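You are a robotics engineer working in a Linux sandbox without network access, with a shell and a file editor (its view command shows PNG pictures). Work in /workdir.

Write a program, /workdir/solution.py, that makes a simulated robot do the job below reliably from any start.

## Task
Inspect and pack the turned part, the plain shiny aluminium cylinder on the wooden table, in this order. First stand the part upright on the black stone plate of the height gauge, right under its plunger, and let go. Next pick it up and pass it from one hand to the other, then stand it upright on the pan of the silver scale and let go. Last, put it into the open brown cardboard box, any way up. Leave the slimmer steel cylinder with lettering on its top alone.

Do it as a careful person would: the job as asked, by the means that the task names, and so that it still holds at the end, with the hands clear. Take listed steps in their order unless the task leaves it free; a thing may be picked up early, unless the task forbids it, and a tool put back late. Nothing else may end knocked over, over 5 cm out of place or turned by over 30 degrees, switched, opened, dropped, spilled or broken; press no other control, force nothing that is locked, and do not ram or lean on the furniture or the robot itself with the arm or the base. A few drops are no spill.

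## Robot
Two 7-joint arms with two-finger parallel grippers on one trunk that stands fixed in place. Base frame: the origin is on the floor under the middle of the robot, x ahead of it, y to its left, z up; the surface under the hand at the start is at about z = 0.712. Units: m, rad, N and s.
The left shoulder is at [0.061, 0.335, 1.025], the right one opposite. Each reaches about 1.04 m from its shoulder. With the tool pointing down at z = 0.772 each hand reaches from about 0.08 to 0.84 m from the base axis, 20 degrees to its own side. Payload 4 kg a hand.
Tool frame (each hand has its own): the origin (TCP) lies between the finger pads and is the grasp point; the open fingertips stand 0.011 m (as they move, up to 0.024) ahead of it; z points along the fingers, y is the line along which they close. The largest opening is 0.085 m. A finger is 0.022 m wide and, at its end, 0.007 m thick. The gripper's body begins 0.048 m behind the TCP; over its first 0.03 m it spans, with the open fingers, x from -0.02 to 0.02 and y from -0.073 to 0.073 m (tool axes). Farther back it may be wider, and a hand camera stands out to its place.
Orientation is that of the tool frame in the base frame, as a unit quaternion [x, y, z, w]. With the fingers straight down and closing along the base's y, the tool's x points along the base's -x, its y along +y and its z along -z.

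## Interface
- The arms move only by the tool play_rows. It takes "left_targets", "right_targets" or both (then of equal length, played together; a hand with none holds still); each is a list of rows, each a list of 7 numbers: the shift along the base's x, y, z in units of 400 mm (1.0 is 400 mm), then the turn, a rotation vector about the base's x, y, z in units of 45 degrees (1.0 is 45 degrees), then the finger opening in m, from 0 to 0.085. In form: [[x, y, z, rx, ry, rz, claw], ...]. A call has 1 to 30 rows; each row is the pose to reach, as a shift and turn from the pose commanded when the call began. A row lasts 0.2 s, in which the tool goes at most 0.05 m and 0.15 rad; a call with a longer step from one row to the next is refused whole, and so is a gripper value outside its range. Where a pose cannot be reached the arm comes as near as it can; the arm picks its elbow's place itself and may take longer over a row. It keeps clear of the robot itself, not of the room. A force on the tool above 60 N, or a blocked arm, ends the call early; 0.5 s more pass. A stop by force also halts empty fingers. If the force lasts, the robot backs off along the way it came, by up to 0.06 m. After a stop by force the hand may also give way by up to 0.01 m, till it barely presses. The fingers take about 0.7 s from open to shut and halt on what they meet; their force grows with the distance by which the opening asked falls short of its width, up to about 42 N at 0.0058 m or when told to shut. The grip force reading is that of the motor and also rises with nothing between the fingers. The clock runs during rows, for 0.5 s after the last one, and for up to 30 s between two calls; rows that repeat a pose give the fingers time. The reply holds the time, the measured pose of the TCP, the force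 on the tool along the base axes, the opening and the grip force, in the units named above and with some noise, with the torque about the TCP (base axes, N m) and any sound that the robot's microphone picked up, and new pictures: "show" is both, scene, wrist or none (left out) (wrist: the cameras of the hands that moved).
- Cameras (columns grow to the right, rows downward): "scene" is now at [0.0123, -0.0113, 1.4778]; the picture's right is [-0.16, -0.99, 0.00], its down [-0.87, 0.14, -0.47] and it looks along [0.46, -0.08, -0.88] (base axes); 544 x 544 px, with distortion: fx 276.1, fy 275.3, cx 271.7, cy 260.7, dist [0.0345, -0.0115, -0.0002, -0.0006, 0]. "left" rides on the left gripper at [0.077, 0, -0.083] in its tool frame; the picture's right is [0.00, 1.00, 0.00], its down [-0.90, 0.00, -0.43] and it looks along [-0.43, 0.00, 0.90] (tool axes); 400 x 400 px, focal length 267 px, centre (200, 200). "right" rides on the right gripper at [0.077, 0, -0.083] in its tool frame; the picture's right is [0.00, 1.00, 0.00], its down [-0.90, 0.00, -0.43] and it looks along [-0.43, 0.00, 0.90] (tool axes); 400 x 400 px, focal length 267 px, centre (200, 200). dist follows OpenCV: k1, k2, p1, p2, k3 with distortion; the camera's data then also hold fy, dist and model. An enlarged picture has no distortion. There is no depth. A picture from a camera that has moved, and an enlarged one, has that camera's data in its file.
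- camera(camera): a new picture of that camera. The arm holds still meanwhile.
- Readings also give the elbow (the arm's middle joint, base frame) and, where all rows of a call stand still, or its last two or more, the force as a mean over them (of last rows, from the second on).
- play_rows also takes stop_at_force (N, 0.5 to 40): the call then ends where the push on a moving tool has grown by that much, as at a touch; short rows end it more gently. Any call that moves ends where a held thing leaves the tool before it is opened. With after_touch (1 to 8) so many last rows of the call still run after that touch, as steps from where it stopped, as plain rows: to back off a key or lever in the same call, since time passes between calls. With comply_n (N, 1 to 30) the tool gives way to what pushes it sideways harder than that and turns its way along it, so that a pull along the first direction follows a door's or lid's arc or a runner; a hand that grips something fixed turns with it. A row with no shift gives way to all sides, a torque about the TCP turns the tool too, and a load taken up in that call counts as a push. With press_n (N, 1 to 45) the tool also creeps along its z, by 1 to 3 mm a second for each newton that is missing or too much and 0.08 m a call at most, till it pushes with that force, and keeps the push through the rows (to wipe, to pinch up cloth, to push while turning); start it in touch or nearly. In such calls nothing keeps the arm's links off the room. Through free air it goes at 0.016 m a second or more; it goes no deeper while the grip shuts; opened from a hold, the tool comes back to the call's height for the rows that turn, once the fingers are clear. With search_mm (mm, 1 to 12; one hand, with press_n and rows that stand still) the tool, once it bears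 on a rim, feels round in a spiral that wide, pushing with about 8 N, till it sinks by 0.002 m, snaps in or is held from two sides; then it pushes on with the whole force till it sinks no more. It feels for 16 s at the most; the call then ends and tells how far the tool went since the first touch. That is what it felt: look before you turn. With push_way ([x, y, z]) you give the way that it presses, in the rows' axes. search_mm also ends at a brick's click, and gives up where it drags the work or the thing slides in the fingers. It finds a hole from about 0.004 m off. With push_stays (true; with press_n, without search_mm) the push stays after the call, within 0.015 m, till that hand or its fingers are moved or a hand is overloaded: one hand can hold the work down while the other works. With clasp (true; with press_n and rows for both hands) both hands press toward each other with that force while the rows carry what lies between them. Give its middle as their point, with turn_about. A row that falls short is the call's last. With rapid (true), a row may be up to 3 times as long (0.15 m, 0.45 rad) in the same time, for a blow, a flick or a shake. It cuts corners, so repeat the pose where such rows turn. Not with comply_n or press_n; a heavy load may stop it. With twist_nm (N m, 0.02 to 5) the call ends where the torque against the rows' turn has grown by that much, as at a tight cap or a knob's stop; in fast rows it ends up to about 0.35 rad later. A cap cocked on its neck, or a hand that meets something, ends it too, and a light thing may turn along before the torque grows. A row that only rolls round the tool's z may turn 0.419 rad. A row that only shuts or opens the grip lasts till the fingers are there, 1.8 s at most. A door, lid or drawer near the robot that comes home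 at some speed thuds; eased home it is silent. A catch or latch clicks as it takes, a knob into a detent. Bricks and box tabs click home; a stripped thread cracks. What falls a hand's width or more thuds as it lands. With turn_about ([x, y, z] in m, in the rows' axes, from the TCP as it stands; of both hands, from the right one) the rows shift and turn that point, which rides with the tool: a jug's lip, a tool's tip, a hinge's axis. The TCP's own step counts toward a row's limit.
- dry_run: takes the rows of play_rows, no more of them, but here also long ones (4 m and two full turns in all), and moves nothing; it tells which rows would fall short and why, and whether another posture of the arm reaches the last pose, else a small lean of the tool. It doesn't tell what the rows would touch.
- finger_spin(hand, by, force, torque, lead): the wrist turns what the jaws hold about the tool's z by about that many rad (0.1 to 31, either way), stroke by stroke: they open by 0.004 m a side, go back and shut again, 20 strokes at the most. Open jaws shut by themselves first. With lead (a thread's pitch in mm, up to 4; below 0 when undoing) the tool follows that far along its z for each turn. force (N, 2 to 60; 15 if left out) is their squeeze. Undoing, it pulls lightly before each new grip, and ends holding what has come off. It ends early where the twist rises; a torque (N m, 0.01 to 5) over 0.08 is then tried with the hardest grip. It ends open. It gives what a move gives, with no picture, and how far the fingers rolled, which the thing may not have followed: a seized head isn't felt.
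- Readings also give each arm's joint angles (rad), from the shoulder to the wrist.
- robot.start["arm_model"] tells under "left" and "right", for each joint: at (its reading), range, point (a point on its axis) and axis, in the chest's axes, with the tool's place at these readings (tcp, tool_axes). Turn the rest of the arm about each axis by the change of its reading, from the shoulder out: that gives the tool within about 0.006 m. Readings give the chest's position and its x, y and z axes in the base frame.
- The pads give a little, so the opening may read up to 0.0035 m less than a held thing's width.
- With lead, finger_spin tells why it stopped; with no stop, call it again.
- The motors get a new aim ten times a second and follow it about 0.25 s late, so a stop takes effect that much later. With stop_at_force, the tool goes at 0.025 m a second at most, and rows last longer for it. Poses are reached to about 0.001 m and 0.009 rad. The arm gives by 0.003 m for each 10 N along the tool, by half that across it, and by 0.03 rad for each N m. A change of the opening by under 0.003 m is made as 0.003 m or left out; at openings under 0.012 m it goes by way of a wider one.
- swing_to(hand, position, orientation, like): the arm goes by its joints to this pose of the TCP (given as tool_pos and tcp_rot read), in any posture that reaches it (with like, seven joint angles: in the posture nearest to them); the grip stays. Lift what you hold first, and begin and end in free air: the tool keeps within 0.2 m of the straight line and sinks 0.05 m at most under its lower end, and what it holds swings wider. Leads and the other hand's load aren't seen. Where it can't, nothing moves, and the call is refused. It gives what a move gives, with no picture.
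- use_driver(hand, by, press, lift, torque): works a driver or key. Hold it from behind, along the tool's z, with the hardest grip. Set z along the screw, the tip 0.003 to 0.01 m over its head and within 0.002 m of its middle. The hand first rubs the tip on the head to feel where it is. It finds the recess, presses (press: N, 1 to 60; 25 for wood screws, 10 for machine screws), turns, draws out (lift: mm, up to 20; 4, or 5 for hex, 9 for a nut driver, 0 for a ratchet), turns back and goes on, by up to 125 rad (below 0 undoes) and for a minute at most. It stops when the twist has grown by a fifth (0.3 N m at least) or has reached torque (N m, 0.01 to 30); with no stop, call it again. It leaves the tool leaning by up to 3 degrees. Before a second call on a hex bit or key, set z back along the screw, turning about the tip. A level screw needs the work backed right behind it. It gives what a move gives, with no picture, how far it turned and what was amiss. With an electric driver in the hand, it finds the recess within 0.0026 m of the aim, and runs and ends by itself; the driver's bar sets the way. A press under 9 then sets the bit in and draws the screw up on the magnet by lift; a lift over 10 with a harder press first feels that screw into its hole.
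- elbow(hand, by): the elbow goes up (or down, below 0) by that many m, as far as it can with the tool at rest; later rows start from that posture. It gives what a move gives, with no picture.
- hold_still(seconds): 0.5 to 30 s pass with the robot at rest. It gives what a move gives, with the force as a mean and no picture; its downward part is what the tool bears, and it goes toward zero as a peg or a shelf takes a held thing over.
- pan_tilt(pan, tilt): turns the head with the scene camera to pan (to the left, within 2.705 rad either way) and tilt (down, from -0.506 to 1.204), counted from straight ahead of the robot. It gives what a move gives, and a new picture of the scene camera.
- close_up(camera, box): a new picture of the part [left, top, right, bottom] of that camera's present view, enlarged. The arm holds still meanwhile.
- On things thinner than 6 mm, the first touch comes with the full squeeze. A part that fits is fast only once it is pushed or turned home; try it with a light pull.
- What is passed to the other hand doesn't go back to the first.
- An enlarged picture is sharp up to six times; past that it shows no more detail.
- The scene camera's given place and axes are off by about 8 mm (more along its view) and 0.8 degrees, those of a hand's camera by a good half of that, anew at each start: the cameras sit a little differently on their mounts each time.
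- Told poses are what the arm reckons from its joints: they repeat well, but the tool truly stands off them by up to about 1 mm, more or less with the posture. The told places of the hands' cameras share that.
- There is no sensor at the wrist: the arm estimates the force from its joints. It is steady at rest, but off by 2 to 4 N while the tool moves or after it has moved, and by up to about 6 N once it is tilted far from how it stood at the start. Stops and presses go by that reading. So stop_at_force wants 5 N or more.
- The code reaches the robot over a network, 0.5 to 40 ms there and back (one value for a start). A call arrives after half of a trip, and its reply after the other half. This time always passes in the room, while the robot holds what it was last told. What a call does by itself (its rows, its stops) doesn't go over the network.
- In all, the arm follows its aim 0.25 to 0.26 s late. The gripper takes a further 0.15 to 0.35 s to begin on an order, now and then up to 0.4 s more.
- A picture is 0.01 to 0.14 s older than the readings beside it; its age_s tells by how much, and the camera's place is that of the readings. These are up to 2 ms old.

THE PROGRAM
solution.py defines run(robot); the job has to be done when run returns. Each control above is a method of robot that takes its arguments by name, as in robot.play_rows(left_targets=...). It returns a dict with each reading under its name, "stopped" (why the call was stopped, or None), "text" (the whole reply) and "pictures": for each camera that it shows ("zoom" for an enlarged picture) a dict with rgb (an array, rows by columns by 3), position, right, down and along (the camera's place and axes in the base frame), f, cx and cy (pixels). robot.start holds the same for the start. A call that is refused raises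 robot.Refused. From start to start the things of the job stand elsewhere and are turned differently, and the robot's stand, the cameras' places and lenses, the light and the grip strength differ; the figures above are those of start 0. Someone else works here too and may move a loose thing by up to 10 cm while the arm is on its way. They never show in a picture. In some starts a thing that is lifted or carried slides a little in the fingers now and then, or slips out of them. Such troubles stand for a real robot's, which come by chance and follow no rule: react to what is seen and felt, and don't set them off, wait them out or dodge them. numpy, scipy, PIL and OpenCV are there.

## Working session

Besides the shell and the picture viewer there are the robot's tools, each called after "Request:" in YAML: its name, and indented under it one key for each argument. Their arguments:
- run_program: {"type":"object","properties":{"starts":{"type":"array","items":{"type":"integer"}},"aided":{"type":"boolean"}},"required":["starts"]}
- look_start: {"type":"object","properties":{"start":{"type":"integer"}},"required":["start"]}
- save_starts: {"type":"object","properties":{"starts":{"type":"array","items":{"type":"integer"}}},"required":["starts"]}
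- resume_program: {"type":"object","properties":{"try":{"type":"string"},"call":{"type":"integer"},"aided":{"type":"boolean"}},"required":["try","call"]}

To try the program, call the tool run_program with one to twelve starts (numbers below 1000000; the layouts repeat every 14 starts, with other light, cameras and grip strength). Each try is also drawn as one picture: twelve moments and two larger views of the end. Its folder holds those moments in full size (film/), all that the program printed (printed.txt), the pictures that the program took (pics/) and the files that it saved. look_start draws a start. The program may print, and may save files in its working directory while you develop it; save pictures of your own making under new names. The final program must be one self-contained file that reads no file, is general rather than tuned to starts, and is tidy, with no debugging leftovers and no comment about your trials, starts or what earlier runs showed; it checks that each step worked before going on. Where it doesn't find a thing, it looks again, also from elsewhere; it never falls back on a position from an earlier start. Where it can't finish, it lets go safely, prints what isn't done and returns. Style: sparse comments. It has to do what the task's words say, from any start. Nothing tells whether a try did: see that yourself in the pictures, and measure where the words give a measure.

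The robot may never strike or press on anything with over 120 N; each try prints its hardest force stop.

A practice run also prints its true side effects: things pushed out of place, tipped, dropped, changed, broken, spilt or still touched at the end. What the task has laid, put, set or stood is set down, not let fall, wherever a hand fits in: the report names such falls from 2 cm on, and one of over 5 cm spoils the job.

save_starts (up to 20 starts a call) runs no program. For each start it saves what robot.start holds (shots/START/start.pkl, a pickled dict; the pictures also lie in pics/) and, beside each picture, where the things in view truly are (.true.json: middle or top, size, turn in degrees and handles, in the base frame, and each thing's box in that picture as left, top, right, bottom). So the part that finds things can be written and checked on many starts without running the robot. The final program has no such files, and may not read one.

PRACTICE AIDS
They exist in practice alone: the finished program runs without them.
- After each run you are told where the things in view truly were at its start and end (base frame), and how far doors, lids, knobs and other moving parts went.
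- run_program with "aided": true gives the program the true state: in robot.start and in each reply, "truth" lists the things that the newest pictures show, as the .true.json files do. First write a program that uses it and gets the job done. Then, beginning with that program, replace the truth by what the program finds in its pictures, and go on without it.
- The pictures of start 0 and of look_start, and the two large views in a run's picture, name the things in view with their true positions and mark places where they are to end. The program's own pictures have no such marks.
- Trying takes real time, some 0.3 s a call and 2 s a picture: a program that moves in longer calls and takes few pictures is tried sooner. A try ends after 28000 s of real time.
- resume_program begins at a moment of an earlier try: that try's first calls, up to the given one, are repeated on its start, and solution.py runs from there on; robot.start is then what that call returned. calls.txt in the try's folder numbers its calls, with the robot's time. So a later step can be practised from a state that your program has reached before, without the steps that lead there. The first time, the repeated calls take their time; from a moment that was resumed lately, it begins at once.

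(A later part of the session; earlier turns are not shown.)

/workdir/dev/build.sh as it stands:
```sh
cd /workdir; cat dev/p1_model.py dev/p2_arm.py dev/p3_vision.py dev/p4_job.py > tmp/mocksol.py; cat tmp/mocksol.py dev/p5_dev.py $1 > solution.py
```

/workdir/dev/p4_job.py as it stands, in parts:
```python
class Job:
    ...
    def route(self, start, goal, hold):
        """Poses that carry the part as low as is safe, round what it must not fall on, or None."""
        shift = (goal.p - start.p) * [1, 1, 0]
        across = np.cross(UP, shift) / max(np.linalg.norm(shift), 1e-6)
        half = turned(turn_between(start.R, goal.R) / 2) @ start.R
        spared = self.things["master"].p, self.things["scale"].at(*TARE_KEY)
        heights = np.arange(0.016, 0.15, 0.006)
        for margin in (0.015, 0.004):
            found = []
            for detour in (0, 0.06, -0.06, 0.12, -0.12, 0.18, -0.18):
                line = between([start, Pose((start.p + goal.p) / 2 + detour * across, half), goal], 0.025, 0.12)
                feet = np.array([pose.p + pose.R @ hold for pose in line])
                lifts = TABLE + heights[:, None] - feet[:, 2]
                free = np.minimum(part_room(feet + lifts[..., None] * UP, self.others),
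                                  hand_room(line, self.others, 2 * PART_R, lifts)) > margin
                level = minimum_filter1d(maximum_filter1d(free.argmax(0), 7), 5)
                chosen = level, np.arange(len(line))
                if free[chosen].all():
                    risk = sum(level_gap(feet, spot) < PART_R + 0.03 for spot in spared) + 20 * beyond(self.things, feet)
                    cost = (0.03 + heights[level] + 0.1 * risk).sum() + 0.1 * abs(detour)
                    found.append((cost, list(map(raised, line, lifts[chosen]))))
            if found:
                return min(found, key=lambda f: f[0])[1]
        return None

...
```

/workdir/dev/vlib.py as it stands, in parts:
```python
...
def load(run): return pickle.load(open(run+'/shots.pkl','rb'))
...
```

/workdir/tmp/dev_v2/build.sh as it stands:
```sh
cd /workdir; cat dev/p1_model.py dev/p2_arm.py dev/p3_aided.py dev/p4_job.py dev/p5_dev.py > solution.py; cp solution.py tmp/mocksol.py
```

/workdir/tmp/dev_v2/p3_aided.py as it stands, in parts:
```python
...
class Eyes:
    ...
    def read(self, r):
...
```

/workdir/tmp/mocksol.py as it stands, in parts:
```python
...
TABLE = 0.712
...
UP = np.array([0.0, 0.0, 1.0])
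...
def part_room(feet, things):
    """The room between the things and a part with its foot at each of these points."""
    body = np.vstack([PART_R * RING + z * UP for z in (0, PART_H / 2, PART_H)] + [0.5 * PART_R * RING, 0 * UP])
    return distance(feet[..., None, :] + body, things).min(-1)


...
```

Request:
run_program:
  starts: [44,45,46,47,48,49,50,51,52,53]
  aided: true

```text
start 44: the program ran to its end; ended at 522 s after 282 calls; force stops 0; side effects: none; picture: runs/019_start44/film.png
truly, at the start (base frame, m): turned aluminium part middle [0.389, 0.088, 0.746], turned 89.0 degrees; measuring spot top [0.705, 0.206, 0.752], turned 180.0 degrees; bench scale pan top [0.69, -0.212, 0.73], turned 180.0 degrees; small shipping box middle [0.325, -0.085, 0.751], turned 141.0 degrees; bench scale tare button middle [0.635, -0.108, 0.731], slid to -0.0 (shut 0.0, open 0.002); zero button middle [0.692, 0.218, 0.89], slid to -0.0 (shut 0.0, open 0.004); bench scale middle [0.69, -0.194, 0.721], turned 180.0 degrees; steel setting master middle [0.35, 0.186, 0.746], turned 180.0 degrees; gauge plunger middle [0.71, 0.206, 0.831], slid to -0.0 (shut 0.0, open 0.01); height gauge middle [0.67, 0.206, 0.832], turned 180.0 degrees
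truly, at the end (base frame, m): turned aluminium part middle [0.326, -0.087, 0.75], turned -29.0 degrees; measuring spot top [0.705, 0.206, 0.752], turned 180.0 degrees; bench scale pan top [0.69, -0.212, 0.73], turned 180.0 degrees; small shipping box middle [0.325, -0.085, 0.751], turned 141.0 degrees
truly, parts that move: bench scale tare button slides from 0 (shut) to 2 (open) mm: -0 at the start, -0 to -0 on the way, -0 at the end; zero button slides from 0 (shut) to 4 (open) mm: -0 at the start, -0 to -0 on the way, -0 at the end; gauge plunger slides from 0 (shut) to 10 (open) mm: -0 at the start, -0 to 0.8 on the way, -0 at the end
DROP gauge -0.02 left at [0.4986 0.1534 0.7699]
Trouble: dropped on purpose
DROP scale -0.008 right at [ 0.5931 -0.1569  0.7521]
Trouble: dropped on purpose
Trouble: the part slipped out of the right hand
Done.

start 45: the program ran to its end; ended at 660 s after 347 calls; force stops 0; side effects: box was pushed out of place; picture: runs/019_start45/film.png
truly, at the start (base frame, m): turned aluminium part middle [0.375, 0.069, 0.746], turned 5.0 degrees; measuring spot top [0.705, 0.236, 0.752], turned 180.0 degrees; bench scale pan top [0.69, -0.182, 0.73], turned 180.0 degrees; small shipping box middle [0.442, -0.278, 0.751], turned -157.0 degrees; zero button middle [0.692, 0.248, 0.89], slid to -0.0 (shut 0.0, open 0.004); steel setting master middle [0.35, 0.216, 0.746], turned 180.0 degrees; gauge plunger middle [0.71, 0.236, 0.831], slid to -0.0 (shut 0.0, open 0.01); bench scale middle [0.69, -0.164, 0.721], turned 180.0 degrees; bench scale tare button middle [0.635, -0.078, 0.731], slid to -0.0 (shut 0.0, open 0.002); height gauge middle [0.67, 0.236, 0.832], turned 180.0 degrees
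truly, at the end (base frame, m): turned aluminium part middle [0.397, -0.306, 0.75], turned -104.0 degrees; measuring spot top [0.705, 0.236, 0.752], turned 180.0 degrees; bench scale pan top [0.692, -0.182, 0.73], turned -179.0 degrees; small shipping box middle [0.396, -0.306, 0.751], turned -158.0 degrees; steel setting master middle [0.35, 0.216, 0.746], turned 180.0 degrees
truly, parts that move: zero button slides from 0 (shut) to 4 (open) mm: -0 at the start, -0 to -0 on the way, -0 at the end; gauge plunger slides from 0 (shut) to 10 (open) mm: -0 at the start, -0 to 1 on the way, -0 at the end; bench scale tare button slides from 0 (shut) to 2 (open) mm: -0 at the start, -0 to -0 on the way, -0 at the end
DROP gauge -0.008 left at [0.5129 0.1741 0.7696]
Trouble: dropped on purpose
Trouble: the part slipped out of the left hand
DROP box -0.01 right at [ 0.5327 -0.2437  0.8069]
Trouble: dropped on purpose
Trouble: the part slipped out of the right hand
Done.

start 46: the program ran to its end; ended at 491 s after 272 calls; force stops 0; side effects: none; picture: runs/019_start46/film.png
truly, at the start (base frame, m): turned aluminium part middle [0.418, -0.076, 0.746], turned 132.0 degrees; measuring spot top [0.685, 0.22, 0.752], turned -180.0 degrees; bench scale pan top [0.67, -0.198, 0.73], turned 180.0 degrees; small shipping box middle [0.425, -0.354, 0.751], turned -23.0 degrees; zero button middle [0.672, 0.232, 0.89], slid to -0.0 (shut 0.0, open 0.004); gauge plunger middle [0.69, 0.22, 0.831], slid to -0.0 (shut 0.0, open 0.01); bench scale middle [0.67, -0.18, 0.721], turned 180.0 degrees; bench scale tare button middle [0.615, -0.094, 0.731], slid to -0.0 (shut 0.0, open 0.002); height gauge middle [0.65, 0.22, 0.832], turned -180.0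 degrees; steel setting master middle [0.33, 0.2, 0.746], turned 180.0 degrees
truly, at the end (base frame, m): turned aluminium part middle [0.426, -0.353, 0.75], turned 87.0 degrees; measuring spot top [0.685, 0.22, 0.752], turned -180.0 degrees; bench scale pan top [0.67, -0.198, 0.73], turned 180.0 degrees; small shipping box middle [0.425, -0.354, 0.751], turned -23.0 degrees
truly, parts that move: zero button slides from 0 (shut) to 4 (open) mm: -0 at the start, -0 to -0 on the way, -0 at the end; gauge plunger slides from 0 (shut) to 10 (open) mm: -0 at the start, -0 to 0.8 on the way, -0 at the end; bench scale tare button slides from 0 (shut) to 2 (open) mm: -0 at the start, -0 to -0 on the way, -0 at the end
DROP scale -0.008 right at [ 0.576  -0.1675  0.7521]
Trouble: dropped on purpose
Trouble: the part has slid in the right hand
DROP box 0.04 right at [ 0.4321 -0.3472  0.8069]
Trouble: dropped on purpose
Done.

start 47: the program ran to its end; ended at 1307 s after 646 calls; force stops 0; side effects: none; picture: runs/019_start47/film.png
truly, at the start (base frame, m): turned aluminium part middle [0.555, 0.156, 0.746], turned 138.0 degrees; measuring spot top [0.855, 0.374, 0.752], turned -180.0 degrees; bench scale pan top [0.84, -0.044, 0.73], turned 180.0 degrees; small shipping box middle [0.446, -0.223, 0.751], turned -128.0 degrees; steel setting master middle [0.5, 0.354, 0.746], turned 180.0 degrees
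truly, at the end (base frame, m): turned aluminium part middle [0.522, -0.19, 0.824], turned -15.0 degrees; measuring spot top [0.855, 0.374, 0.752], turned 180.0 degrees; bench scale pan top [0.84, -0.044, 0.73], turned 180.0 degrees; small shipping box middle [0.446, -0.224, 0.751], turned -128.0 degrees; steel setting master middle [0.5, 0.354, 0.746], turned 180.0 degrees
truly, parts that move: bench scale tare button slides from 0 (shut) to 2 (open) mm: -0 at the start, -0 to -0 on the way, -0 at the end; zero button slides from 0 (shut) to 4 (open) mm: -0 at the start, -0 to -0 on the way, -0 at the end; gauge plunger slides from 0 (shut) to 10 (open) mm: -0 at the start, -0 to 0.8 on the way, -0 at the end
DROP gauge -0.008 left at [0.6648 0.2861 0.7693]
Trouble: dropped on purpose
Trouble: the scale has been moved
DROP box 0.01 right at [ 0.5209 -0.1881  0.806 ]
Trouble: dropped on purpose
Trouble: the part is not where it seemed to be
Trouble: the part is not where it seemed to be
Trouble: the part is not where it seemed to be
Trouble: the part is not where it seemed to be
Trouble: the part is not where it seemed to be
Trouble: the part is not where it seemed to be
Trouble: the part is not where it seemed to be
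Trouble: the part is not where it seemed to be
Trouble: the part is not where it seemed to be
Not done: the part was not put into the box

start 48: the program ran to its end; ended at 643 s after 338 calls; force stops 0; side effects: none; picture: runs/019_start48/film.png
truly, at the start (base frame, m): turned aluminium part middle [0.562, 0.087, 0.746], turned -179.0 degrees; measuring spot top [0.705, 0.288, 0.752], turned 180.0 degrees; bench scale pan top [0.69, -0.13, 0.73], turned 180.0 degrees; small shipping box middle [0.398, -0.386, 0.751], turned -76.0 degrees; steel setting master middle [0.35, 0.268, 0.746], turned 180.0 degrees; bench scale tare button middle [0.635, -0.026, 0.731], slid to -0.0 (shut 0.0, open 0.002)
truly, at the end (base frame, m): turned aluminium part middle [0.398, -0.384, 0.75], turned -27.0 degrees; measuring spot top [0.705, 0.288, 0.752], turned 180.0 degrees; bench scale pan top [0.69, -0.13, 0.73], turned 180.0 degrees; small shipping box middle [0.398, -0.386, 0.751], turned -76.0 degrees; steel setting master middle [0.35, 0.268, 0.746], turned 180.0 degrees
truly, parts that move: bench scale tare button slides from 0 (shut) to 2 (open) mm: -0 at the start, -0 to -0 on the way, -0 at the end; zero button slides from 0 (shut) to 4 (open) mm: -0 at the start, -0 to -0 on the way, -0 at the end; gauge plunger slides from 0 (shut) to 10 (open) mm: -0 at the start, -0 to 0.8 on the way, -0 at the end
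DROP gauge -0.02 left at [0.5743 0.1841 0.7694]
Trouble: dropped on purpose
Trouble: the part slipped out of the left hand
Trouble: the part slipped out of the left hand
DROP box -0.01 right at [ 0.4457 -0.3404  0.8066]
Trouble: dropped on purpose
Done.

start 49: the program ran to its end; ended at 524 s after 291 calls; force stops 0; side effects: none; picture: runs/019_start49/film.png
truly, at the start (base frame, m): turned aluminium part middle [0.497, -0.051, 0.746], turned -179.0 degrees; measuring spot top [0.724, 0.12, 0.752], turned 180.0 degrees; bench scale pan top [0.709, -0.298, 0.73], turned 180.0 degrees; small shipping box middle [0.383, -0.327, 0.751], turned 91.0 degrees; steel setting master middle [0.369, 0.1, 0.746], turned 180.0 degrees; bench scale tare button middle [0.654, -0.194, 0.731], slid to -0.0 (shut 0.0, open 0.002); zero button middle [0.711, 0.132, 0.89], slid to -0.0 (shut 0.0, open 0.004); bench scale middle [0.709, -0.28, 0.721], turned 180.0 degrees
truly, at the end (base frame, m): turned aluminium part middle [0.38, -0.329, 0.75], turned -168.0 degrees; measuring spot top [0.724, 0.12, 0.752], turned 180.0 degrees; bench scale pan top [0.709, -0.298, 0.73], turned 180.0 degrees; small shipping box middle [0.383, -0.327, 0.751], turned 91.0 degrees
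truly, parts that move: bench scale tare button slides from 0 (shut) to 2 (open) mm: -0 at the start, -0 to -0 on the way, -0 at the end; zero button slides from 0 (shut) to 4 (open) mm: -0 at the start, -0 to -0 on the way, -0 at the end; gauge plunger slides from 0 (shut) to 10 (open) mm: -0 at the start, -0 to 0.9 on the way, -0 at the end
DROP box -0.01 right at [ 0.4399 -0.3446  0.8062]
Trouble: dropped on purpose
Trouble: the part slipped out of the right hand
Trouble: the part slipped out of the right hand
Done.

start 50: the program ran to its end; ended at 483 s after 281 calls; force stops 0; side effects: none; picture: runs/019_start50/film.png
truly, at the start (base frame, m): turned aluminium part middle [0.726, -0.092, 0.746], turned -146.0 degrees; measuring spot top [0.887, 0.22, 0.752], turned 180.0 degrees; bench scale pan top [0.872, -0.198, 0.73], turned 180.0 degrees; small shipping box middle [0.441, -0.146, 0.751], turned -172.0 degrees; steel setting master middle [0.532, 0.2, 0.746], turned 180.0 degrees; gauge plunger middle [0.892, 0.22, 0.831], slid to -0.0 (shut 0.0, open 0.01); height gauge middle [0.852, 0.22, 0.832], turned 180.0 degrees
truly, at the end (base frame, m): turned aluminium part middle [0.443, -0.146, 0.75], turned -124.0 degrees; measuring spot top [0.887, 0.22, 0.752], turned 180.0 degrees; bench scale pan top [0.872, -0.198, 0.73], turned 180.0 degrees; small shipping box middle [0.441, -0.146, 0.751], turned -172.0 degrees
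truly, parts that move: gauge plunger slides from 0 (shut) to 10 (open) mm: -0 at the start, -0 to 0.8 on the way, -0 at the end; bench scale tare button slides from 0 (shut) to 2 (open) mm: -0 at the start, -0 to -0 on the way, -0 at the end; zero button slides from 0 (shut) to 4 (open) mm: -0 at the start, -0 to -0 on the way, -0 at the end
Trouble: the part has slid in the left hand
Trouble: the part slipped out of the right hand
Trouble: the part slipped out of the right hand
Done.

start 51: the program ran to its end; ended at 460 s after 253 calls; force stops 0; side effects: part was dropped, not set down; picture: runs/019_start51/film.png
truly, at the start (base frame, m): turned aluminium part middle [0.389, -0.009, 0.746], turned 121.0 degrees; measuring spot top [0.755, 0.098, 0.752], turned 180.0 degrees; bench scale pan top [0.74, -0.32, 0.73], turned 180.0 degrees; small shipping box middle [0.445, -0.276, 0.751], turned -63.0 degrees; steel setting master middle [0.4, 0.078, 0.746], turned 180.0 degrees; zero button middle [0.742, 0.11, 0.89], slid to -0.0 (shut 0.0, open 0.004); bench scale middle [0.74, -0.302, 0.721], turned 180.0 degrees
truly, at the end (base frame, m): turned aluminium part middle [0.462, -0.292, 0.748], turned 118.0 degrees; measuring spot top [0.755, 0.098, 0.752], turned 180.0 degrees; bench scale pan top [0.74, -0.32, 0.73], turned 180.0 degrees; small shipping box middle [0.449, -0.274, 0.751], turned -63.0 degrees
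truly, parts that move: zero button slides from 0 (shut) to 4 (open) mm: -0 at the start, -0 to -0 on the way, -0 at the end; bench scale tare button slides from 0 (shut) to 2 (open) mm: -0 at the start, -0 to -0 on the way, -0 at the end; gauge plunger slides from 0 (shut) to 10 (open) mm: -0 at the start, -0 to 0.8 on the way, -0 at the end
DROP gauge -0.02 left at [0.5412 0.0582 0.7681]
Trouble: dropped on purpose
Trouble: the part has slid in the left hand
DROP box 0.01 right at [ 0.4915 -0.2795  0.8064]
Trouble: dropped on purpose
The part is in the box as it fell; no hand fits round it.
Done.

start 52: the program ran to its end; ended at 433 s after 250 calls; force stops 0; side effects: none; picture: runs/019_start52/film.png
truly, at the start (base frame, m): turned aluminium part middle [0.401, -0.086, 0.746], turned 76.0 degrees; measuring spot top [0.755, 0.115, 0.752], turned 180.0 degrees; bench scale pan top [0.74, -0.303, 0.73], turned 180.0 degrees; small shipping box middle [0.438, -0.324, 0.751], turned -59.0 degrees; zero button middle [0.742, 0.127, 0.89], slid to -0.0 (shut 0.0, open 0.004); steel setting master middle [0.4, 0.095, 0.746], turned 180.0 degrees
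truly, at the end (base frame, m): turned aluminium part middle [0.437, -0.314, 0.75], turned 44.0 degrees; measuring spot top [0.755, 0.115, 0.752], turned 180.0 degrees; bench scale pan top [0.74, -0.303, 0.73], turned 180.0 degrees; small shipping box middle [0.436, -0.315, 0.751], turned -59.0 degrees
truly, parts that move: zero button slides from 0 (shut) to 4 (open) mm: -0 at the start, -0 to -0 on the way, -0 at the end; bench scale tare button slides from 0 (shut) to 2 (open) mm: -0 at the start, -0 to -0 on the way, -0 at the end; gauge plunger slides from 0 (shut) to 10 (open) mm: -0 at the start, -0 to 0.8 on the way, -0 at the end
DROP gauge -0.02 left at [0.5534 0.013  0.7702]
Trouble: dropped on purpose
DROP box 0.04 right at [ 0.4485 -0.3234  0.8062]
Trouble: dropped on purpose
Done.

start 53: the program ran to its end; ended at 466 s after 271 calls; force stops 0; side effects: part was dropped, not set down; picture: runs/019_start53/film.png
truly, at the start (base frame, m): turned aluminium part middle [0.691, 0.118, 0.746], turned 179.0 degrees; measuring spot top [0.805, 0.252, 0.752], turned -180.0 degrees; bench scale pan top [0.79, -0.166, 0.73], turned 180.0 degrees; small shipping box middle [0.495, -0.216, 0.751], turned 173.0 degrees; steel setting master middle [0.45, 0.232, 0.746], turned 180.0 degrees; bench scale tare button middle [0.735, -0.062, 0.731], slid to -0.0 (shut 0.0, open 0.002); bench scale middle [0.79, -0.148, 0.721], turned 180.0 degrees; zero button middle [0.792, 0.264, 0.89], slid to -0.0 (shut 0.0, open 0.004)
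truly, at the end (base frame, m): turned aluminium part middle [0.523, -0.211, 0.75], turned 52.0 degrees; measuring spot top [0.805, 0.252, 0.752], turned 180.0 degrees; bench scale pan top [0.79, -0.166, 0.73], turned -180.0 degrees; small shipping box middle [0.495, -0.216, 0.751], turned 173.0 degrees; steel setting master middle [0.45, 0.232, 0.746], turned 180.0 degrees
truly, parts that move: bench scale tare button slides from 0 (shut) to 2 (open) mm: -0 at the start, -0 to -0 on the way, -0 at the end; zero button slides from 0 (shut) to 4 (open) mm: -0 at the start, -0 to -0 on the way, -0 at the end; gauge plunger slides from 0 (shut) to 10 (open) mm: -0 at the start, -0 to 0.8 on the way, -0 at the end
DROP gauge -0.008 left at [0.6897 0.163  0.7699]
Trouble: dropped on purpose
Trouble: the part slipped out of the left hand
Trouble: the left arm fell short
DROP box 0.04 right at [ 0.5226 -0.2124  0.8059]
Trouble: dropped on purpose
The part is in the box as it fell; no hand fits round it.
Done.
```

```bash
cd /workdir; python3 - <<'E'
import pickle,glob,re,numpy as np
n=0; ev=[]
for d in sorted(glob.glob('runs/01[0-69]_start*')):
    try: L=pickle.load(open(d+'/shots.pkl','rb'))
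    except Exception as e: continue
    n+=1; k=None; holds=[]; 
    for line in open(d+'/log.txt'):
        if line.startswith('pic '): k=int(line.split()[1])
        if line.startswith('grip '): holds=[]
        if line.startswith('hold '):
            v=[float(x) for x in re.findall(r'-?\d+\.?\d*(?:e-?\d+)?',line)]; holds.append(v)
        if line.startswith('TROUBLE the part') and ('slipped' in line or 'slid' in line):
            nxt=next((l for l in L[k+1:] if l['tag']=='overview'),None)
            if nxt is None or 'part' not in nxt['true']: continue
            p=np.array(nxt['true']['part']); b=np.array(nxt['true']['box'])
            ev.append((d[5:],'out' if 'slipped' in line else 'slid','R' if 'right' in line else 'L',len(holds),np.hypot(*(p-b)[:2]),nxt['true']['tilt'][0], holds[-1][3] if holds else 0, holds[-1][0] if holds else 0))
print(n,'runs',len(ev),'events')
for kind in ('out','slid'):
    e=[x for x in ev if x[1]==kind]; print(kind,len(e),'checks since grip',np.bincount([x[3] for x in e]))
    print([ (x[0],x[2],x[3],round(x[4],2),x[5]) for x in e if x[4]<0.17 or x[5]>2])
print(np.round(sorted(1e3*x[6] for x in ev if x[1]=='slid' and x[7]>0.28)))
E
```

```text
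84 runs 80 events
out 33 checks since grip [21  0  3  1  1  2  1  0  1  1  0  1  1]
[('012_start13', 'L', 0, np.float64(0.64), 90), ('012_start3', 'L', 0, np.float64(0.49), 90), ('012_start3', 'R', 0, np.float64(0.25), 180), ('012_start9', 'L', 2, np.float64(0.39), 90), ('012_start9', 'R', 12, np.float64(0.16), 0), ('012_start9', 'R', 0, np.float64(0.1), 90), ('015_start25', 'R', 2, np.float64(0.18), 19), ('019_start45', 'L', 0, np.float64(0.48), 90), ('019_start45', 'R', 0, np.float64(0.19), 90), ('019_start48', 'L', 0, np.float64(0.56), 90), ('019_start48', 'L', 0, np.float64(0.56), 180), ('019_start49', 'R', 0, np.float64(0.13), 0), ('019_start49', 'R', 0, np.float64(0.13), 0), ('019_start50', 'R', 0, np.float64(0.14), 0), ('019_start50', 'R', 0, np.float64(0.14), 0), ('019_start53', 'L', 0, np.float64(0.35), 90)]
slid 47 checks since grip [ 0 15  6 13  3  2  1  0  1  1  2  1  2]
[('015_start23', 'R', 3, np.float64(0.16), 0), ('015_start25', 'R', 1, np.float64(0.18), 19), ('015_start25', 'R', 1, np.float64(0.18), 20), ('015_start25', 'R', 1, np.float64(0.18), 20), ('015_start25', 'R', 1, np.float64(0.18), 20), ('015_start25', 'R', 1, np.float64(0.18), 19), ('015_start25', 'R', 1, np.float64(0.18), 19), ('015_start25', 'R', 1, np.float64(0.18), 20), ('015_start29', 'R', 6, np.float64(0.14), 0)]
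[-64. -60. -52. -36. -30. -28. -28. -27. -26. -26. -23. -23. -22. -22.
 -22. -21. -21. -21. -20. -20. -20. -20. -20. -20. -20. -20. -20. -19.
 -19. -19. -18. -18. -18. -17. -17.  -7.]
```

```bash
cd /workdir; grep -B12 -A3 "fell short" runs/019_start53/log.txt | cut -c1-170; echo; grep -B6 -A1 "scale has been moved" runs/019_start47/log.txt | cut -c1-170; echo; grep -h "has moved" runs/01[3-9]*/log.txt | awk '{d=$5-$4; if (d>0.03) print}' ; grep -h "has moved" runs/01[3-9]*/log.txt | wc -l; for r in 015_start29 015_start23; do echo; grep -B14 -A3 "slid in the right" runs/$r/log.txt | cut -c1-150 | tail -18; done
```

```text
measure lying 0.63 [0.5949 0.1222 3.3541 0.712 ]
turning grip 3.354092653589793 0.012 0 [55. 90.] False 0.035 [0.5949 0.1022 0.746 ]
pic 22 take left true part [ 0.594   0.123  -1.3614  0.712 ] (90,)
measure lying 0.41 [0.5922 0.1225 3.3291 0.712 ]
pic 23 take left true part [ 0.594   0.123  -1.3614  0.712 ] (90,)
measure lying 0.35 [0.5907 0.1214 3.3791 0.712 ]
pic 24 take left true part [ 0.594   0.123  -1.3614  0.712 ] (90,)
measure lying 0.59 [0.5484 0.1102 3.5541 0.712 ]
take again False [-0.0424 -0.0112  0.    ]
grip 0.0651 30.5
STOPPED stopped in row 6 (left hand): the held thing left the tool; the commanded pose is now the measured one 0.0548
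TROUBLE the part slipped out of the left hand 166.2 125.8
TROUBLE the left arm fell short 176.8 169.0
pic 25 overview scene true part [ 0.61    0.119  -1.2566  0.712 ] (90,)
pic 26 overview scene true part [ 0.61    0.119  -1.2566  0.712 ] (90,)
pic 27 overview scene true part [ 0.61    0.119  -1.2566  0.712 ] (90,)

pic 57 measure_hold right true part [ 0.8    -0.021  -2.4784  0.752 ] (0,)
hold right 0.39 [0.0005 0.001  0.    ] at [ 0.8001 -0.0223  0.7522] t 271.3
pic 58 measure_hold right true part [ 0.84   -0.044  -2.5656  0.751 ] (1,)
hold right 0.41 [-0.0005 -0.0008  0.0004] at [ 0.8403 -0.0445  0.7519] t 272.4
pic 59 weigh right true part [ 0.839  -0.044  -2.5656  0.75  ] (1,)
has moved scale 0.22 0.36 [-0.0606  0.1466  0.    ]
TROUBLE the scale has been moved 263.0 272.4
pic 60 measure_hold right true part [ 0.84   -0.044  -2.5656  0.752 ] (1,)

has moved scale 0.09 0.24 [-0.0012 -0.0991  0.    ]
has moved scale 0.09 0.19 [-0.0934 -0.1184  0.    ]
has moved scale 0.09 0.25 [-0.1181 -0.1013  0.    ]
has moved scale 0.38 0.44 [ 0.0053 -0.0066  0.    ]
has moved scale 0.25 0.28 [ 0.0569 -0.0228  0.    ]
has moved scale 0.3 0.35 [-0.0012 -0.0034  0.    ]
has moved scale 0.22 0.36 [-0.0606  0.1466  0.    ]
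has moved scale 0.24 0.28 [-0.0053  0.0025  0.    ]
105

measure part 0.68 [ 0.735  -0.1132  0.      0.73  ]
grip 0.0647 26.7
pic 102 measure_hold right true part [ 0.737  -0.114  -1.6755  0.753 ] (0,)
hold right 0.69 [ 0.0002 -0.0005 -0.    ] at [ 0.736  -0.113   0.7529] t 550.6
pic 103 measure_hold right true part [ 0.71   -0.168  -1.3265  0.75  ] (0,)
hold right 0.63 [ 0.0005 -0.0003 -0.    ] at [ 0.7087 -0.1675  0.7505] t 552.7
pic 104 measure_hold right true part [ 0.668  -0.258  -0.7854  0.748 ] (1,)
hold right 0.53 [-0.0005 -0.0015 -0.0034] at [ 0.6688 -0.2578  0.7522] t 555.1
pic 105 measure_hold right true part [ 0.643  -0.309  -0.4363  0.727 ] (0,)
hold right 0.59 [0.    0.001 0.   ] at [ 0.6438 -0.3112  0.7282] t 556.4
pic 106 measure_hold right true part [ 0.596  -0.333  -0.0873  0.727 ] (0,)
hold right 0.62 [ 0.     -0.001  -0.0004] at [ 0.5964 -0.3332  0.7279] t 557.9
pic 107 measure_hold right true part [ 0.544  -0.344   0.2793  0.712 ] (0,)
hold right 0.6 [ 0.0068 -0.0075 -0.0188] at [ 0.5383 -0.338   0.7309] t 560.0
TROUBLE the part has slid in the right hand 534.7 560.0
pic 108 measure_hold right true part [ 0.544  -0.344   0.2793  0.712 ] (0,)
hold right 0.61 [-0.     -0.0002  0.    ] at [ 0.545  -0.3454  0.7121] t 561.2
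pic 109 overview scene true part [ 0.544  -0.344   0.2793  0.712 ] (0,)

top grip right [75.      1.0256] True 0.02 [-0.306   0.8006 -0.6213  1.2676  0.5585  0.9667 -0.3555]
pic 73 take right true part [ 0.74  -0.323 -3.002  0.73 ] (0,)
measure part 0.53 [ 0.7403 -0.3237  0.      0.73  ]
pic 74 take right true part [ 0.74  -0.323 -3.002  0.73 ] (0,)
measure part 0.61 [ 0.74   -0.3232  0.      0.73  ]
pic 75 take right true part [ 0.74  -0.323 -3.002  0.73 ] (0,)
measure part 0.6 [ 0.7405 -0.3232  0.      0.73  ]
grip 0.0647 37.1
pic 76 measure_hold right true part [ 0.741 -0.323 -3.002  0.753] (0,)
hold right 0.67 [-0.0005 -0.0005 -0.0004] at [ 0.7413 -0.3231  0.7526] t 356.7
pic 77 measure_hold right true part [ 0.692  -0.315  -2.9322  0.753 ] (0,)
hold right 0.65 [-0.0002 -0.0002  0.    ] at [ 0.6918 -0.3155  0.7532] t 357.9
pic 78 measure_hold right true part [ 0.604  -0.297  -2.7751  0.713 ] (18,)
hold right 0.23 [-0.0057  0.     -0.0488] at [ 0.5924 -0.2987  0.75  ] t 360.7
TROUBLE the part has slid in the right hand 341.3 360.7
pic 79 measure_hold right true part [ 0.604  -0.297  -2.7751  0.713 ] (18,)
hold right 0.23 [-0.0062  0.0002 -0.0495] at [ 0.5923 -0.2986  0.75  ] t 361.9
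pic 80 overview scene true part [ 0.601  -0.298  -2.7751  0.712 ] (0,)
```

```bash
cd /workdir; python3 - <<'E'
s=open('dev/p4_job.py').read()
s=s.replace("""        heights = np.arange(0.016, 0.15, 0.006)
""","""        # A part that slides down in the fingers must not sweep the light box along.
        padded = {**self.others, "box": self.things["box"]._replace(z=TABLE + 0.02)}
        heights = np.arange(0.016, 0.15, 0.006)
""")
s=s.replace("part_room(feet + lifts[..., None] * UP, self.others),","part_room(feet + lifts[..., None] * UP, padded),")
open('dev/p4_job.py','w').write(s)
E
sh dev/build.sh
export OMP_NUM_THREADS=1
(timeout 550 python3 dev/mock.py 0 60 -q > tmp/m1.txt 2>&1 &
timeout 550 python3 dev/mock.py 60 120 -q > tmp/m2.txt 2>&1; wait); cat tmp/m1.txt tmp/m2.txt | cut -c1-250
```

```text
(no output)
```

Request:
run_program:
  starts: [54,55,56,57,58,59,60,61,62,63,64,65]
  aided: true

```text
start 54: the program ran to its end; ended at 257 s after 159 calls; force stops 0; side effects: none; picture: runs/020_start54/film.png
truly, at the start (base frame, m): turned aluminium part middle [0.518, -0.075, 0.746], turned -73.0 degrees; measuring spot top [0.755, 0.214, 0.752], turned 180.0 degrees; bench scale pan top [0.74, -0.204, 0.73], turned 180.0 degrees; small shipping box middle [0.404, -0.358, 0.751], turned -160.0 degrees; steel setting master middle [0.4, 0.194, 0.746], turned 180.0 degrees; zero button middle [0.742, 0.226, 0.89], slid to -0.0 (shut 0.0, open 0.004); gauge plunger middle [0.76, 0.214, 0.831], slid to -0.0 (shut 0.0, open 0.01)
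truly, at the end (base frame, m): turned aluminium part middle [0.407, -0.357, 0.75], turned 113.0 degrees; measuring spot top [0.755, 0.214, 0.752], turned 180.0 degrees; bench scale pan top [0.74, -0.204, 0.73], turned 180.0 degrees; small shipping box middle [0.404, -0.358, 0.751], turned -160.0 degrees
truly, parts that move: zero button slides from 0 (shut) to 4 (open) mm: -0 at the start, -0 to -0 on the way, -0 at the end; gauge plunger slides from 0 (shut) to 10 (open) mm: -0 at the start, -0 to 0.8 on the way, -0 at the end; bench scale tare button slides from 0 (shut) to 2 (open) mm: -0 at the start, -0 to -0 on the way, -0 at the end
Done.

start 55: the program ran to its end; ended at 249 s after 163 calls; force stops 0; side effects: none; picture: runs/020_start55/film.png
truly, at the start (base frame, m): turned aluminium part middle [0.45, -0.044, 0.746], turned -140.0 degrees; measuring spot top [0.717, 0.22, 0.752], turned -180.0 degrees; bench scale pan top [0.702, -0.198, 0.73], turned 180.0 degrees; small shipping box middle [0.307, -0.445, 0.751], turned 82.0 degrees; steel setting master middle [0.362, 0.2, 0.746], turned 180.0 degrees; gauge plunger middle [0.722, 0.22, 0.831], slid to -0.0 (shut 0.0, open 0.01); bench scale tare button middle [0.647, -0.094, 0.731], slid to -0.0 (shut 0.0, open 0.002); height gauge middle [0.682, 0.22, 0.832], turned -180.0 degrees
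truly, at the end (base frame, m): turned aluminium part middle [0.305, -0.445, 0.75], turned -91.0 degrees; measuring spot top [0.717, 0.22, 0.752], turned -180.0 degrees; bench scale pan top [0.702, -0.198, 0.73], turned 180.0 degrees; small shipping box middle [0.307, -0.445, 0.751], turned 81.0 degrees
truly, parts that move: gauge plunger slides from 0 (shut) to 10 (open) mm: -0 at the start, -0 to 0.8 on the way, -0 at the end; bench scale tare button slides from 0 (shut) to 2 (open) mm: -0 at the start, -0 to -0 on the way, -0 at the end; zero button slides from 0 (shut) to 4 (open) mm: -0 at the start, -0 to -0 on the way, -0 at the end
Done.

start 56: the program ran to its end; ended at 247 s after 157 calls; force stops 0; side effects: none; picture: runs/020_start56/film.png
truly, at the start (base frame, m): turned aluminium part middle [0.387, 0.115, 0.746], turned 160.0 degrees; measuring spot top [0.65, 0.32, 0.752], turned -180.0 degrees; bench scale pan top [0.635, -0.098, 0.73], turned 180.0 degrees; small shipping box middle [0.371, -0.329, 0.751], turned -114.0 degrees; bench scale middle [0.635, -0.08, 0.721], turned 180.0 degrees; steel setting master middle [0.295, 0.3, 0.746], turned 180.0 degrees; bench scale tare button middle [0.58, 0.006, 0.731], slid to -0.0 (shut 0.0, open 0.002); height gauge middle [0.615, 0.32, 0.832], turned -180.0 degrees
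truly, at the end (base frame, m): turned aluminium part middle [0.372, -0.328, 0.75], turned 29.0 degrees; measuring spot top [0.65, 0.32, 0.752], turned -180.0 degrees; bench scale pan top [0.635, -0.098, 0.73], turned -180.0 degrees; small shipping box middle [0.371, -0.329, 0.751], turned -114.0 degrees; steel setting master middle [0.295, 0.3, 0.746], turned 180.0 degrees; height gauge middle [0.615, 0.32, 0.832], turned -180.0 degrees
truly, parts that move: bench scale tare button slides from 0 (shut) to 2 (open) mm: -0 at the start, -0 to -0 on the way, -0 at the end; zero button slides from 0 (shut) to 4 (open) mm: -0 at the start, -0 to -0 on the way, -0 at the end; gauge plunger slides from 0 (shut) to 10 (open) mm: -0 at the start, -0 to 0.8 on the way, -0 at the end
Done.

start 57: the program ran to its end; ended at 253 s after 167 calls; force stops 0; side effects: none; picture: runs/020_start57/film.png
truly, at the start (base frame, m): turned aluminium part middle [0.603, -0.043, 0.746], turned -99.0 degrees; measuring spot top [0.755, 0.305, 0.752], turned 180.0 degrees; bench scale pan top [0.74, -0.113, 0.73], turned 180.0 degrees; small shipping box middle [0.402, -0.347, 0.751], turned -90.0 degrees; steel setting master middle [0.4, 0.285, 0.746], turned 180.0 degrees; bench scale tare button middle [0.685, -0.009, 0.731], slid to -0.0 (shut 0.0, open 0.002); gauge plunger middle [0.76, 0.305, 0.831], slid to -0.0 (shut 0.0, open 0.01)
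truly, at the end (base frame, m): turned aluminium part middle [0.402, -0.348, 0.75], turned -40.0 degrees; measuring spot top [0.755, 0.305, 0.752], turned 180.0 degrees; bench scale pan top [0.74, -0.113, 0.73], turned 180.0 degrees; small shipping box middle [0.402, -0.347, 0.751], turned -90.0 degrees; steel setting master middle [0.4, 0.285, 0.746], turned 180.0 degrees
truly, parts that move: bench scale tare button slides from 0 (shut) to 2 (open) mm: -0 at the start, -0 to -0 on the way, -0 at the end; gauge plunger slides from 0 (shut) to 10 (open) mm: -0 at the start, -0 to 0.8 on the way, -0 at the end; zero button slides from 0 (shut) to 4 (open) mm: -0 at the start, -0 to -0 on the way, -0 at the end
Done.

start 58: the program ran to its end; ended at 247 s after 153 calls; force stops 0; side effects: none; picture: runs/020_start58/film.png
truly, at the start (base frame, m): turned aluminium part middle [0.389, 0.088, 0.746], turned 89.0 degrees; measuring spot top [0.705, 0.206, 0.752], turned 180.0 degrees; bench scale pan top [0.69, -0.212, 0.73], turned 180.0 degrees; small shipping box middle [0.325, -0.085, 0.751], turned 141.0 degrees; zero button middle [0.692, 0.218, 0.89], slid to -0.0 (shut 0.0, open 0.004); gauge plunger middle [0.71, 0.206, 0.831], slid to -0.0 (shut 0.0, open 0.01); steel setting master middle [0.35, 0.186, 0.746], turned 180.0 degrees; height gauge middle [0.67, 0.206, 0.832], turned 180.0 degrees
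truly, at the end (base frame, m): turned aluminium part middle [0.325, -0.086, 0.75], turned 14.0 degrees; measuring spot top [0.705, 0.206, 0.752], turned 180.0 degrees; bench scale pan top [0.69, -0.212, 0.73], turned 180.0 degrees; small shipping box middle [0.325, -0.085, 0.751], turned 141.0 degrees
truly, parts that move: zero button slides from 0 (shut) to 4 (open) mm: -0 at the start, -0 to -0 on the way, -0 at the end; gauge plunger slides from 0 (shut) to 10 (open) mm: -0 at the start, -0 to 0.8 on the way, -0 at the end; bench scale tare button slides from 0 (shut) to 2 (open) mm: -0 at the start, -0 to -0 on the way, -0 at the end
Done.

start 59: the program ran to its end; ended at 395 s after 237 calls; force stops 0; side effects: none; picture: runs/020_start59/film.png
truly, at the start (base frame, m): turned aluminium part middle [0.375, 0.069, 0.746], turned 5.0 degrees; measuring spot top [0.705, 0.236, 0.752], turned 180.0 degrees; bench scale pan top [0.69, -0.182, 0.73], turned 180.0 degrees; small shipping box middle [0.442, -0.278, 0.751], turned -157.0 degrees; zero button middle [0.692, 0.248, 0.89], slid to -0.0 (shut 0.0, open 0.004); steel setting master middle [0.35, 0.216, 0.746], turned 180.0 degrees; gauge plunger middle [0.71, 0.236, 0.831], slid to -0.0 (shut 0.0, open 0.01); bench scale middle [0.69, -0.164, 0.721], turned 180.0 degrees; height gauge middle [0.67, 0.236, 0.832], turned 180.0 degrees; bench scale tare button middle [0.635, -0.078, 0.731], slid to -0.0 (shut 0.0, open 0.002)
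truly, at the end (base frame, m): turned aluminium part middle [0.442, -0.281, 0.75], turned -175.0 degrees; measuring spot top [0.705, 0.236, 0.752], turned 180.0 degrees; bench scale pan top [0.69, -0.182, 0.73], turned 180.0 degrees; small shipping box middle [0.442, -0.278, 0.751], turned -157.0 degrees; steel setting master middle [0.35, 0.216, 0.746], turned 180.0 degrees
truly, parts that move: zero button slides from 0 (shut) to 4 (open) mm: -0 at the start, -0 to -0 on the way, -0 at the end; gauge plunger slides from 0 (shut) to 10 (open) mm: -0 at the start, -0 to 0.9 on the way, -0 at the end; bench scale tare button slides from 0 (shut) to 2 (open) mm: -0 at the start, -0 to -0 on the way, -0 at the end
Trouble: the part has slid in the left hand
Done.

start 60: the program ran to its end; ended at 330 s after 203 calls; force stops 0; side effects: none; picture: runs/020_start60/film.png
truly, at the start (base frame, m): turned aluminium part middle [0.418, -0.076, 0.746], turned 132.0 degrees; measuring spot top [0.685, 0.22, 0.752], turned 180.0 degrees; bench scale pan top [0.67, -0.198, 0.73], turned 180.0 degrees; small shipping box middle [0.425, -0.354, 0.751], turned -23.0 degrees; zero button middle [0.672, 0.232, 0.89], slid to -0.0 (shut 0.0, open 0.004); gauge plunger middle [0.69, 0.22, 0.831], slid to -0.0 (shut 0.0, open 0.01); bench scale tare button middle [0.615, -0.094, 0.731], slid to -0.0 (shut 0.0, open 0.002); height gauge middle [0.65, 0.22, 0.832], turned 180.0 degrees; bench scale middle [0.67, -0.18, 0.721], turned 180.0 degrees; steel setting master middle [0.33, 0.2, 0.746], turned 180.0 degrees
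truly, at the end (base frame, m): turned aluminium part middle [0.425, -0.355, 0.75], turned 64.0 degrees; measuring spot top [0.685, 0.22, 0.752], turned 180.0 degrees; bench scale pan top [0.67, -0.198, 0.73], turned 180.0 degrees; small shipping box middle [0.425, -0.354, 0.751], turned -23.0 degrees
truly, parts that move: zero button slides from 0 (shut) to 4 (open) mm: -0 at the start, -0 to -0 on the way, -0 at the end; gauge plunger slides from 0 (shut) to 10 (open) mm: -0 at the start, -0 to 0.8 on the way, -0 at the end; bench scale tare button slides from 0 (shut) to 2 (open) mm: -0 at the start, -0 to -0 on the way, -0 at the end
Trouble: the part has slid in the right hand
Done.

start 61: the program ran to its end; ended at 250 s after 160 calls; force stops 0; side effects: none; picture: runs/020_start61/film.png
truly, at the start (base frame, m): turned aluminium part middle [0.555, 0.156, 0.746], turned 138.0 degrees; measuring spot top [0.855, 0.374, 0.752], turned 180.0 degrees; bench scale pan top [0.84, -0.044, 0.73], turned 180.0 degrees; small shipping box middle [0.446, -0.223, 0.751], turned -128.0 degrees; steel setting master middle [0.5, 0.354, 0.746], turned 180.0 degrees; zero button middle [0.842, 0.386, 0.89], slid to -0.0 (shut 0.0, open 0.004)
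truly, at the end (base frame, m): turned aluminium part middle [0.446, -0.224, 0.75], turned -32.0 degrees; measuring spot top [0.855, 0.374, 0.752], turned 180.0 degrees; bench scale pan top [0.84, -0.044, 0.73], turned 180.0 degrees; small shipping box middle [0.446, -0.223, 0.751], turned -128.0 degrees; steel setting master middle [0.5, 0.354, 0.746], turned 180.0 degrees
truly, parts that move: zero button slides from 0 (shut) to 4 (open) mm: -0 at the start, -0 to -0 on the way, -0 at the end; bench scale tare button slides from 0 (shut) to 2 (open) mm: -0 at the start, -0 to -0 on the way, -0 at the end; gauge plunger slides from 0 (shut) to 10 (open) mm: -0 at the start, -0 to 0.8 on the way, -0 at the end
Done.

start 62: the program ran to its end; ended at 485 s after 276 calls; force stops 0; side effects: none; picture: runs/020_start62/film.png
truly, at the start (base frame, m): turned aluminium part middle [0.562, 0.087, 0.746], turned -179.0 degrees; measuring spot top [0.705, 0.288, 0.752], turned 180.0 degrees; bench scale pan top [0.69, -0.13, 0.73], turned 180.0 degrees; small shipping box middle [0.398, -0.386, 0.751], turned -76.0 degrees; steel setting master middle [0.35, 0.268, 0.746], turned 180.0 degrees; gauge plunger middle [0.71, 0.288, 0.831], slid to -0.0 (shut 0.0, open 0.01); bench scale tare button middle [0.635, -0.026, 0.731], slid to -0.0 (shut 0.0, open 0.002); height gauge middle [0.67, 0.288, 0.832], turned 180.0 degrees
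truly, at the end (base frame, m): turned aluminium part middle [0.396, -0.387, 0.75], turned 57.0 degrees; measuring spot top [0.705, 0.288, 0.752], turned 180.0 degrees; bench scale pan top [0.69, -0.13, 0.73], turned 180.0 degrees; small shipping box middle [0.398, -0.386, 0.751], turned -76.0 degrees; steel setting master middle [0.35, 0.268, 0.746], turned 180.0 degrees
truly, parts that move: gauge plunger slides from 0 (shut) to 10 (open) mm: -0 at the start, -0 to 0.8 on the way, -0 at the end; bench scale tare button slides from 0 (shut) to 2 (open) mm: -0 at the start, -0 to -0 on the way, -0 at the end; zero button slides from 0 (shut) to 4 (open) mm: -0 at the start, -0 to -0 on the way, -0 at the end
Trouble: the part has slid in the left hand
Trouble: the part slipped out of the left hand
Trouble: the part slipped out of the left hand
Done.

start 63: the program ran to its end; ended at 332 s after 196 calls; force stops 0; side effects: none; picture: runs/020_start63/film.png
truly, at the start (base frame, m): turned aluminium part middle [0.497, -0.051, 0.746], turned -179.0 degrees; measuring spot top [0.724, 0.12, 0.752], turned 180.0 degrees; bench scale pan top [0.709, -0.298, 0.73], turned 180.0 degrees; small shipping box middle [0.383, -0.327, 0.751], turned 91.0 degrees; zero button middle [0.711, 0.132, 0.89], slid to -0.0 (shut 0.0, open 0.004); gauge plunger middle [0.729, 0.12, 0.831], slid to -0.0 (shut 0.0, open 0.01); height gauge middle [0.689, 0.12, 0.832], turned 180.0 degrees; steel setting master middle [0.369, 0.1, 0.746], turned 180.0 degrees; bench scale middle [0.709, -0.28, 0.721], turned 180.0 degrees; bench scale tare button middle [0.654, -0.194, 0.731], slid to -0.0 (shut 0.0, open 0.002)
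truly, at the end (base frame, m): turned aluminium part middle [0.382, -0.329, 0.75], turned 68.0 degrees; measuring spot top [0.724, 0.12, 0.752], turned 180.0 degrees; bench scale pan top [0.709, -0.298, 0.73], turned 180.0 degrees; small shipping box middle [0.383, -0.327, 0.751], turned 91.0 degrees
truly, parts that move: zero button slides from 0 (shut) to 4 (open) mm: -0 at the start, -0 to -0 on the way, -0 at the end; gauge plunger slides from 0 (shut) to 10 (open) mm: -0 at the start, -0 to 0.8 on the way, -0 at the end; bench scale tare button slides from 0 (shut) to 2 (open) mm: -0 at the start, -0 to -0 on the way, -0 at the end
Trouble: the part has slid in the left hand
Done.

start 64: the program ran to its end; ended at 1055 s after 585 calls; force stops 0; side effects: none; picture: runs/020_start64/film.png
truly, at the start (base frame, m): turned aluminium part middle [0.726, -0.092, 0.746], turned -146.0 degrees; measuring spot top [0.887, 0.22, 0.752], turned -180.0 degrees; bench scale pan top [0.872, -0.198, 0.73], turned 180.0 degrees; small shipping box middle [0.441, -0.146, 0.751], turned -172.0 degrees; steel setting master middle [0.532, 0.2, 0.746], turned 180.0 degrees
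truly, at the end (base frame, m): turned aluminium part middle [0.919, -0.553, 0.746], turned 94.0 degrees; measuring spot top [0.887, 0.22, 0.752], turned -180.0 degrees; bench scale pan top [0.872, -0.198, 0.73], turned 180.0 degrees; small shipping box middle [0.441, -0.146, 0.751], turned -172.0 degrees
truly, parts that move: bench scale tare button slides from 0 (shut) to 2 (open) mm: -0 at the start, -0 to -0 on the way, -0 at the end; zero button slides from 0 (shut) to 4 (open) mm: -0 at the start, -0 to -0 on the way, -0 at the end; gauge plunger slides from 0 (shut) to 10 (open) mm: -0 at the start, -0 to 0.8 on the way, -0 at the end
Trouble: the part has slid in the left hand
Trouble: the part has slid in the right hand
Trouble: the right arm fell short
Trouble: the right arm fell short
Trouble: the right arm fell short
Trouble: the right arm fell short
Trouble: the right arm fell short
Trouble: the right arm fell short
Trouble: the right arm fell short
Trouble: the right arm fell short
Trouble: the right arm fell short
Not done: the part was not stood on the scale, nor put into the box

start 65: the program ran to its end; ended at 504 s after 310 calls; force stops 0; side effects: none; picture: runs/020_start65/film.png
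truly, at the start (base frame, m): turned aluminium part middle [0.389, -0.009, 0.746], turned 121.0 degrees; measuring spot top [0.755, 0.098, 0.752], turned -180.0 degrees; bench scale pan top [0.74, -0.32, 0.73], turned 180.0 degrees; small shipping box middle [0.445, -0.276, 0.751], turned -63.0 degrees; zero button middle [0.742, 0.11, 0.89], slid to -0.0 (shut 0.0, open 0.004); gauge plunger middle [0.76, 0.098, 0.831], slid to -0.0 (shut 0.0, open 0.01); steel setting master middle [0.4, 0.078, 0.746], turned 180.0 degrees; height gauge middle [0.72, 0.098, 0.832], turned -180.0 degrees; bench scale tare button middle [0.685, -0.216, 0.731], slid to -0.0 (shut 0.0, open 0.002); bench scale middle [0.74, -0.302, 0.721], turned 180.0 degrees
truly, at the end (base frame, m): turned aluminium part middle [0.445, -0.277, 0.75], turned 15.0 degrees; measuring spot top [0.755, 0.098, 0.752], turned 180.0 degrees; bench scale pan top [0.74, -0.32, 0.73], turned -180.0 degrees; small shipping box middle [0.445, -0.276, 0.751], turned -62.0 degrees
truly, parts that move: zero button slides from 0 (shut) to 4 (open) mm: -0 at the start, -0 to -0 on the way, -0 at the end; gauge plunger slides from 0 (shut) to 10 (open) mm: -0 at the start, -0 to 0.8 on the way, -0 at the end; bench scale tare button slides from 0 (shut) to 2 (open) mm: -0 at the start, -0 to -0 on the way, -0 at the end
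Trouble: the part has slid in the left hand
Trouble: the part slipped out of the left hand
Trouble: the part slipped out of the right hand
Done.
```

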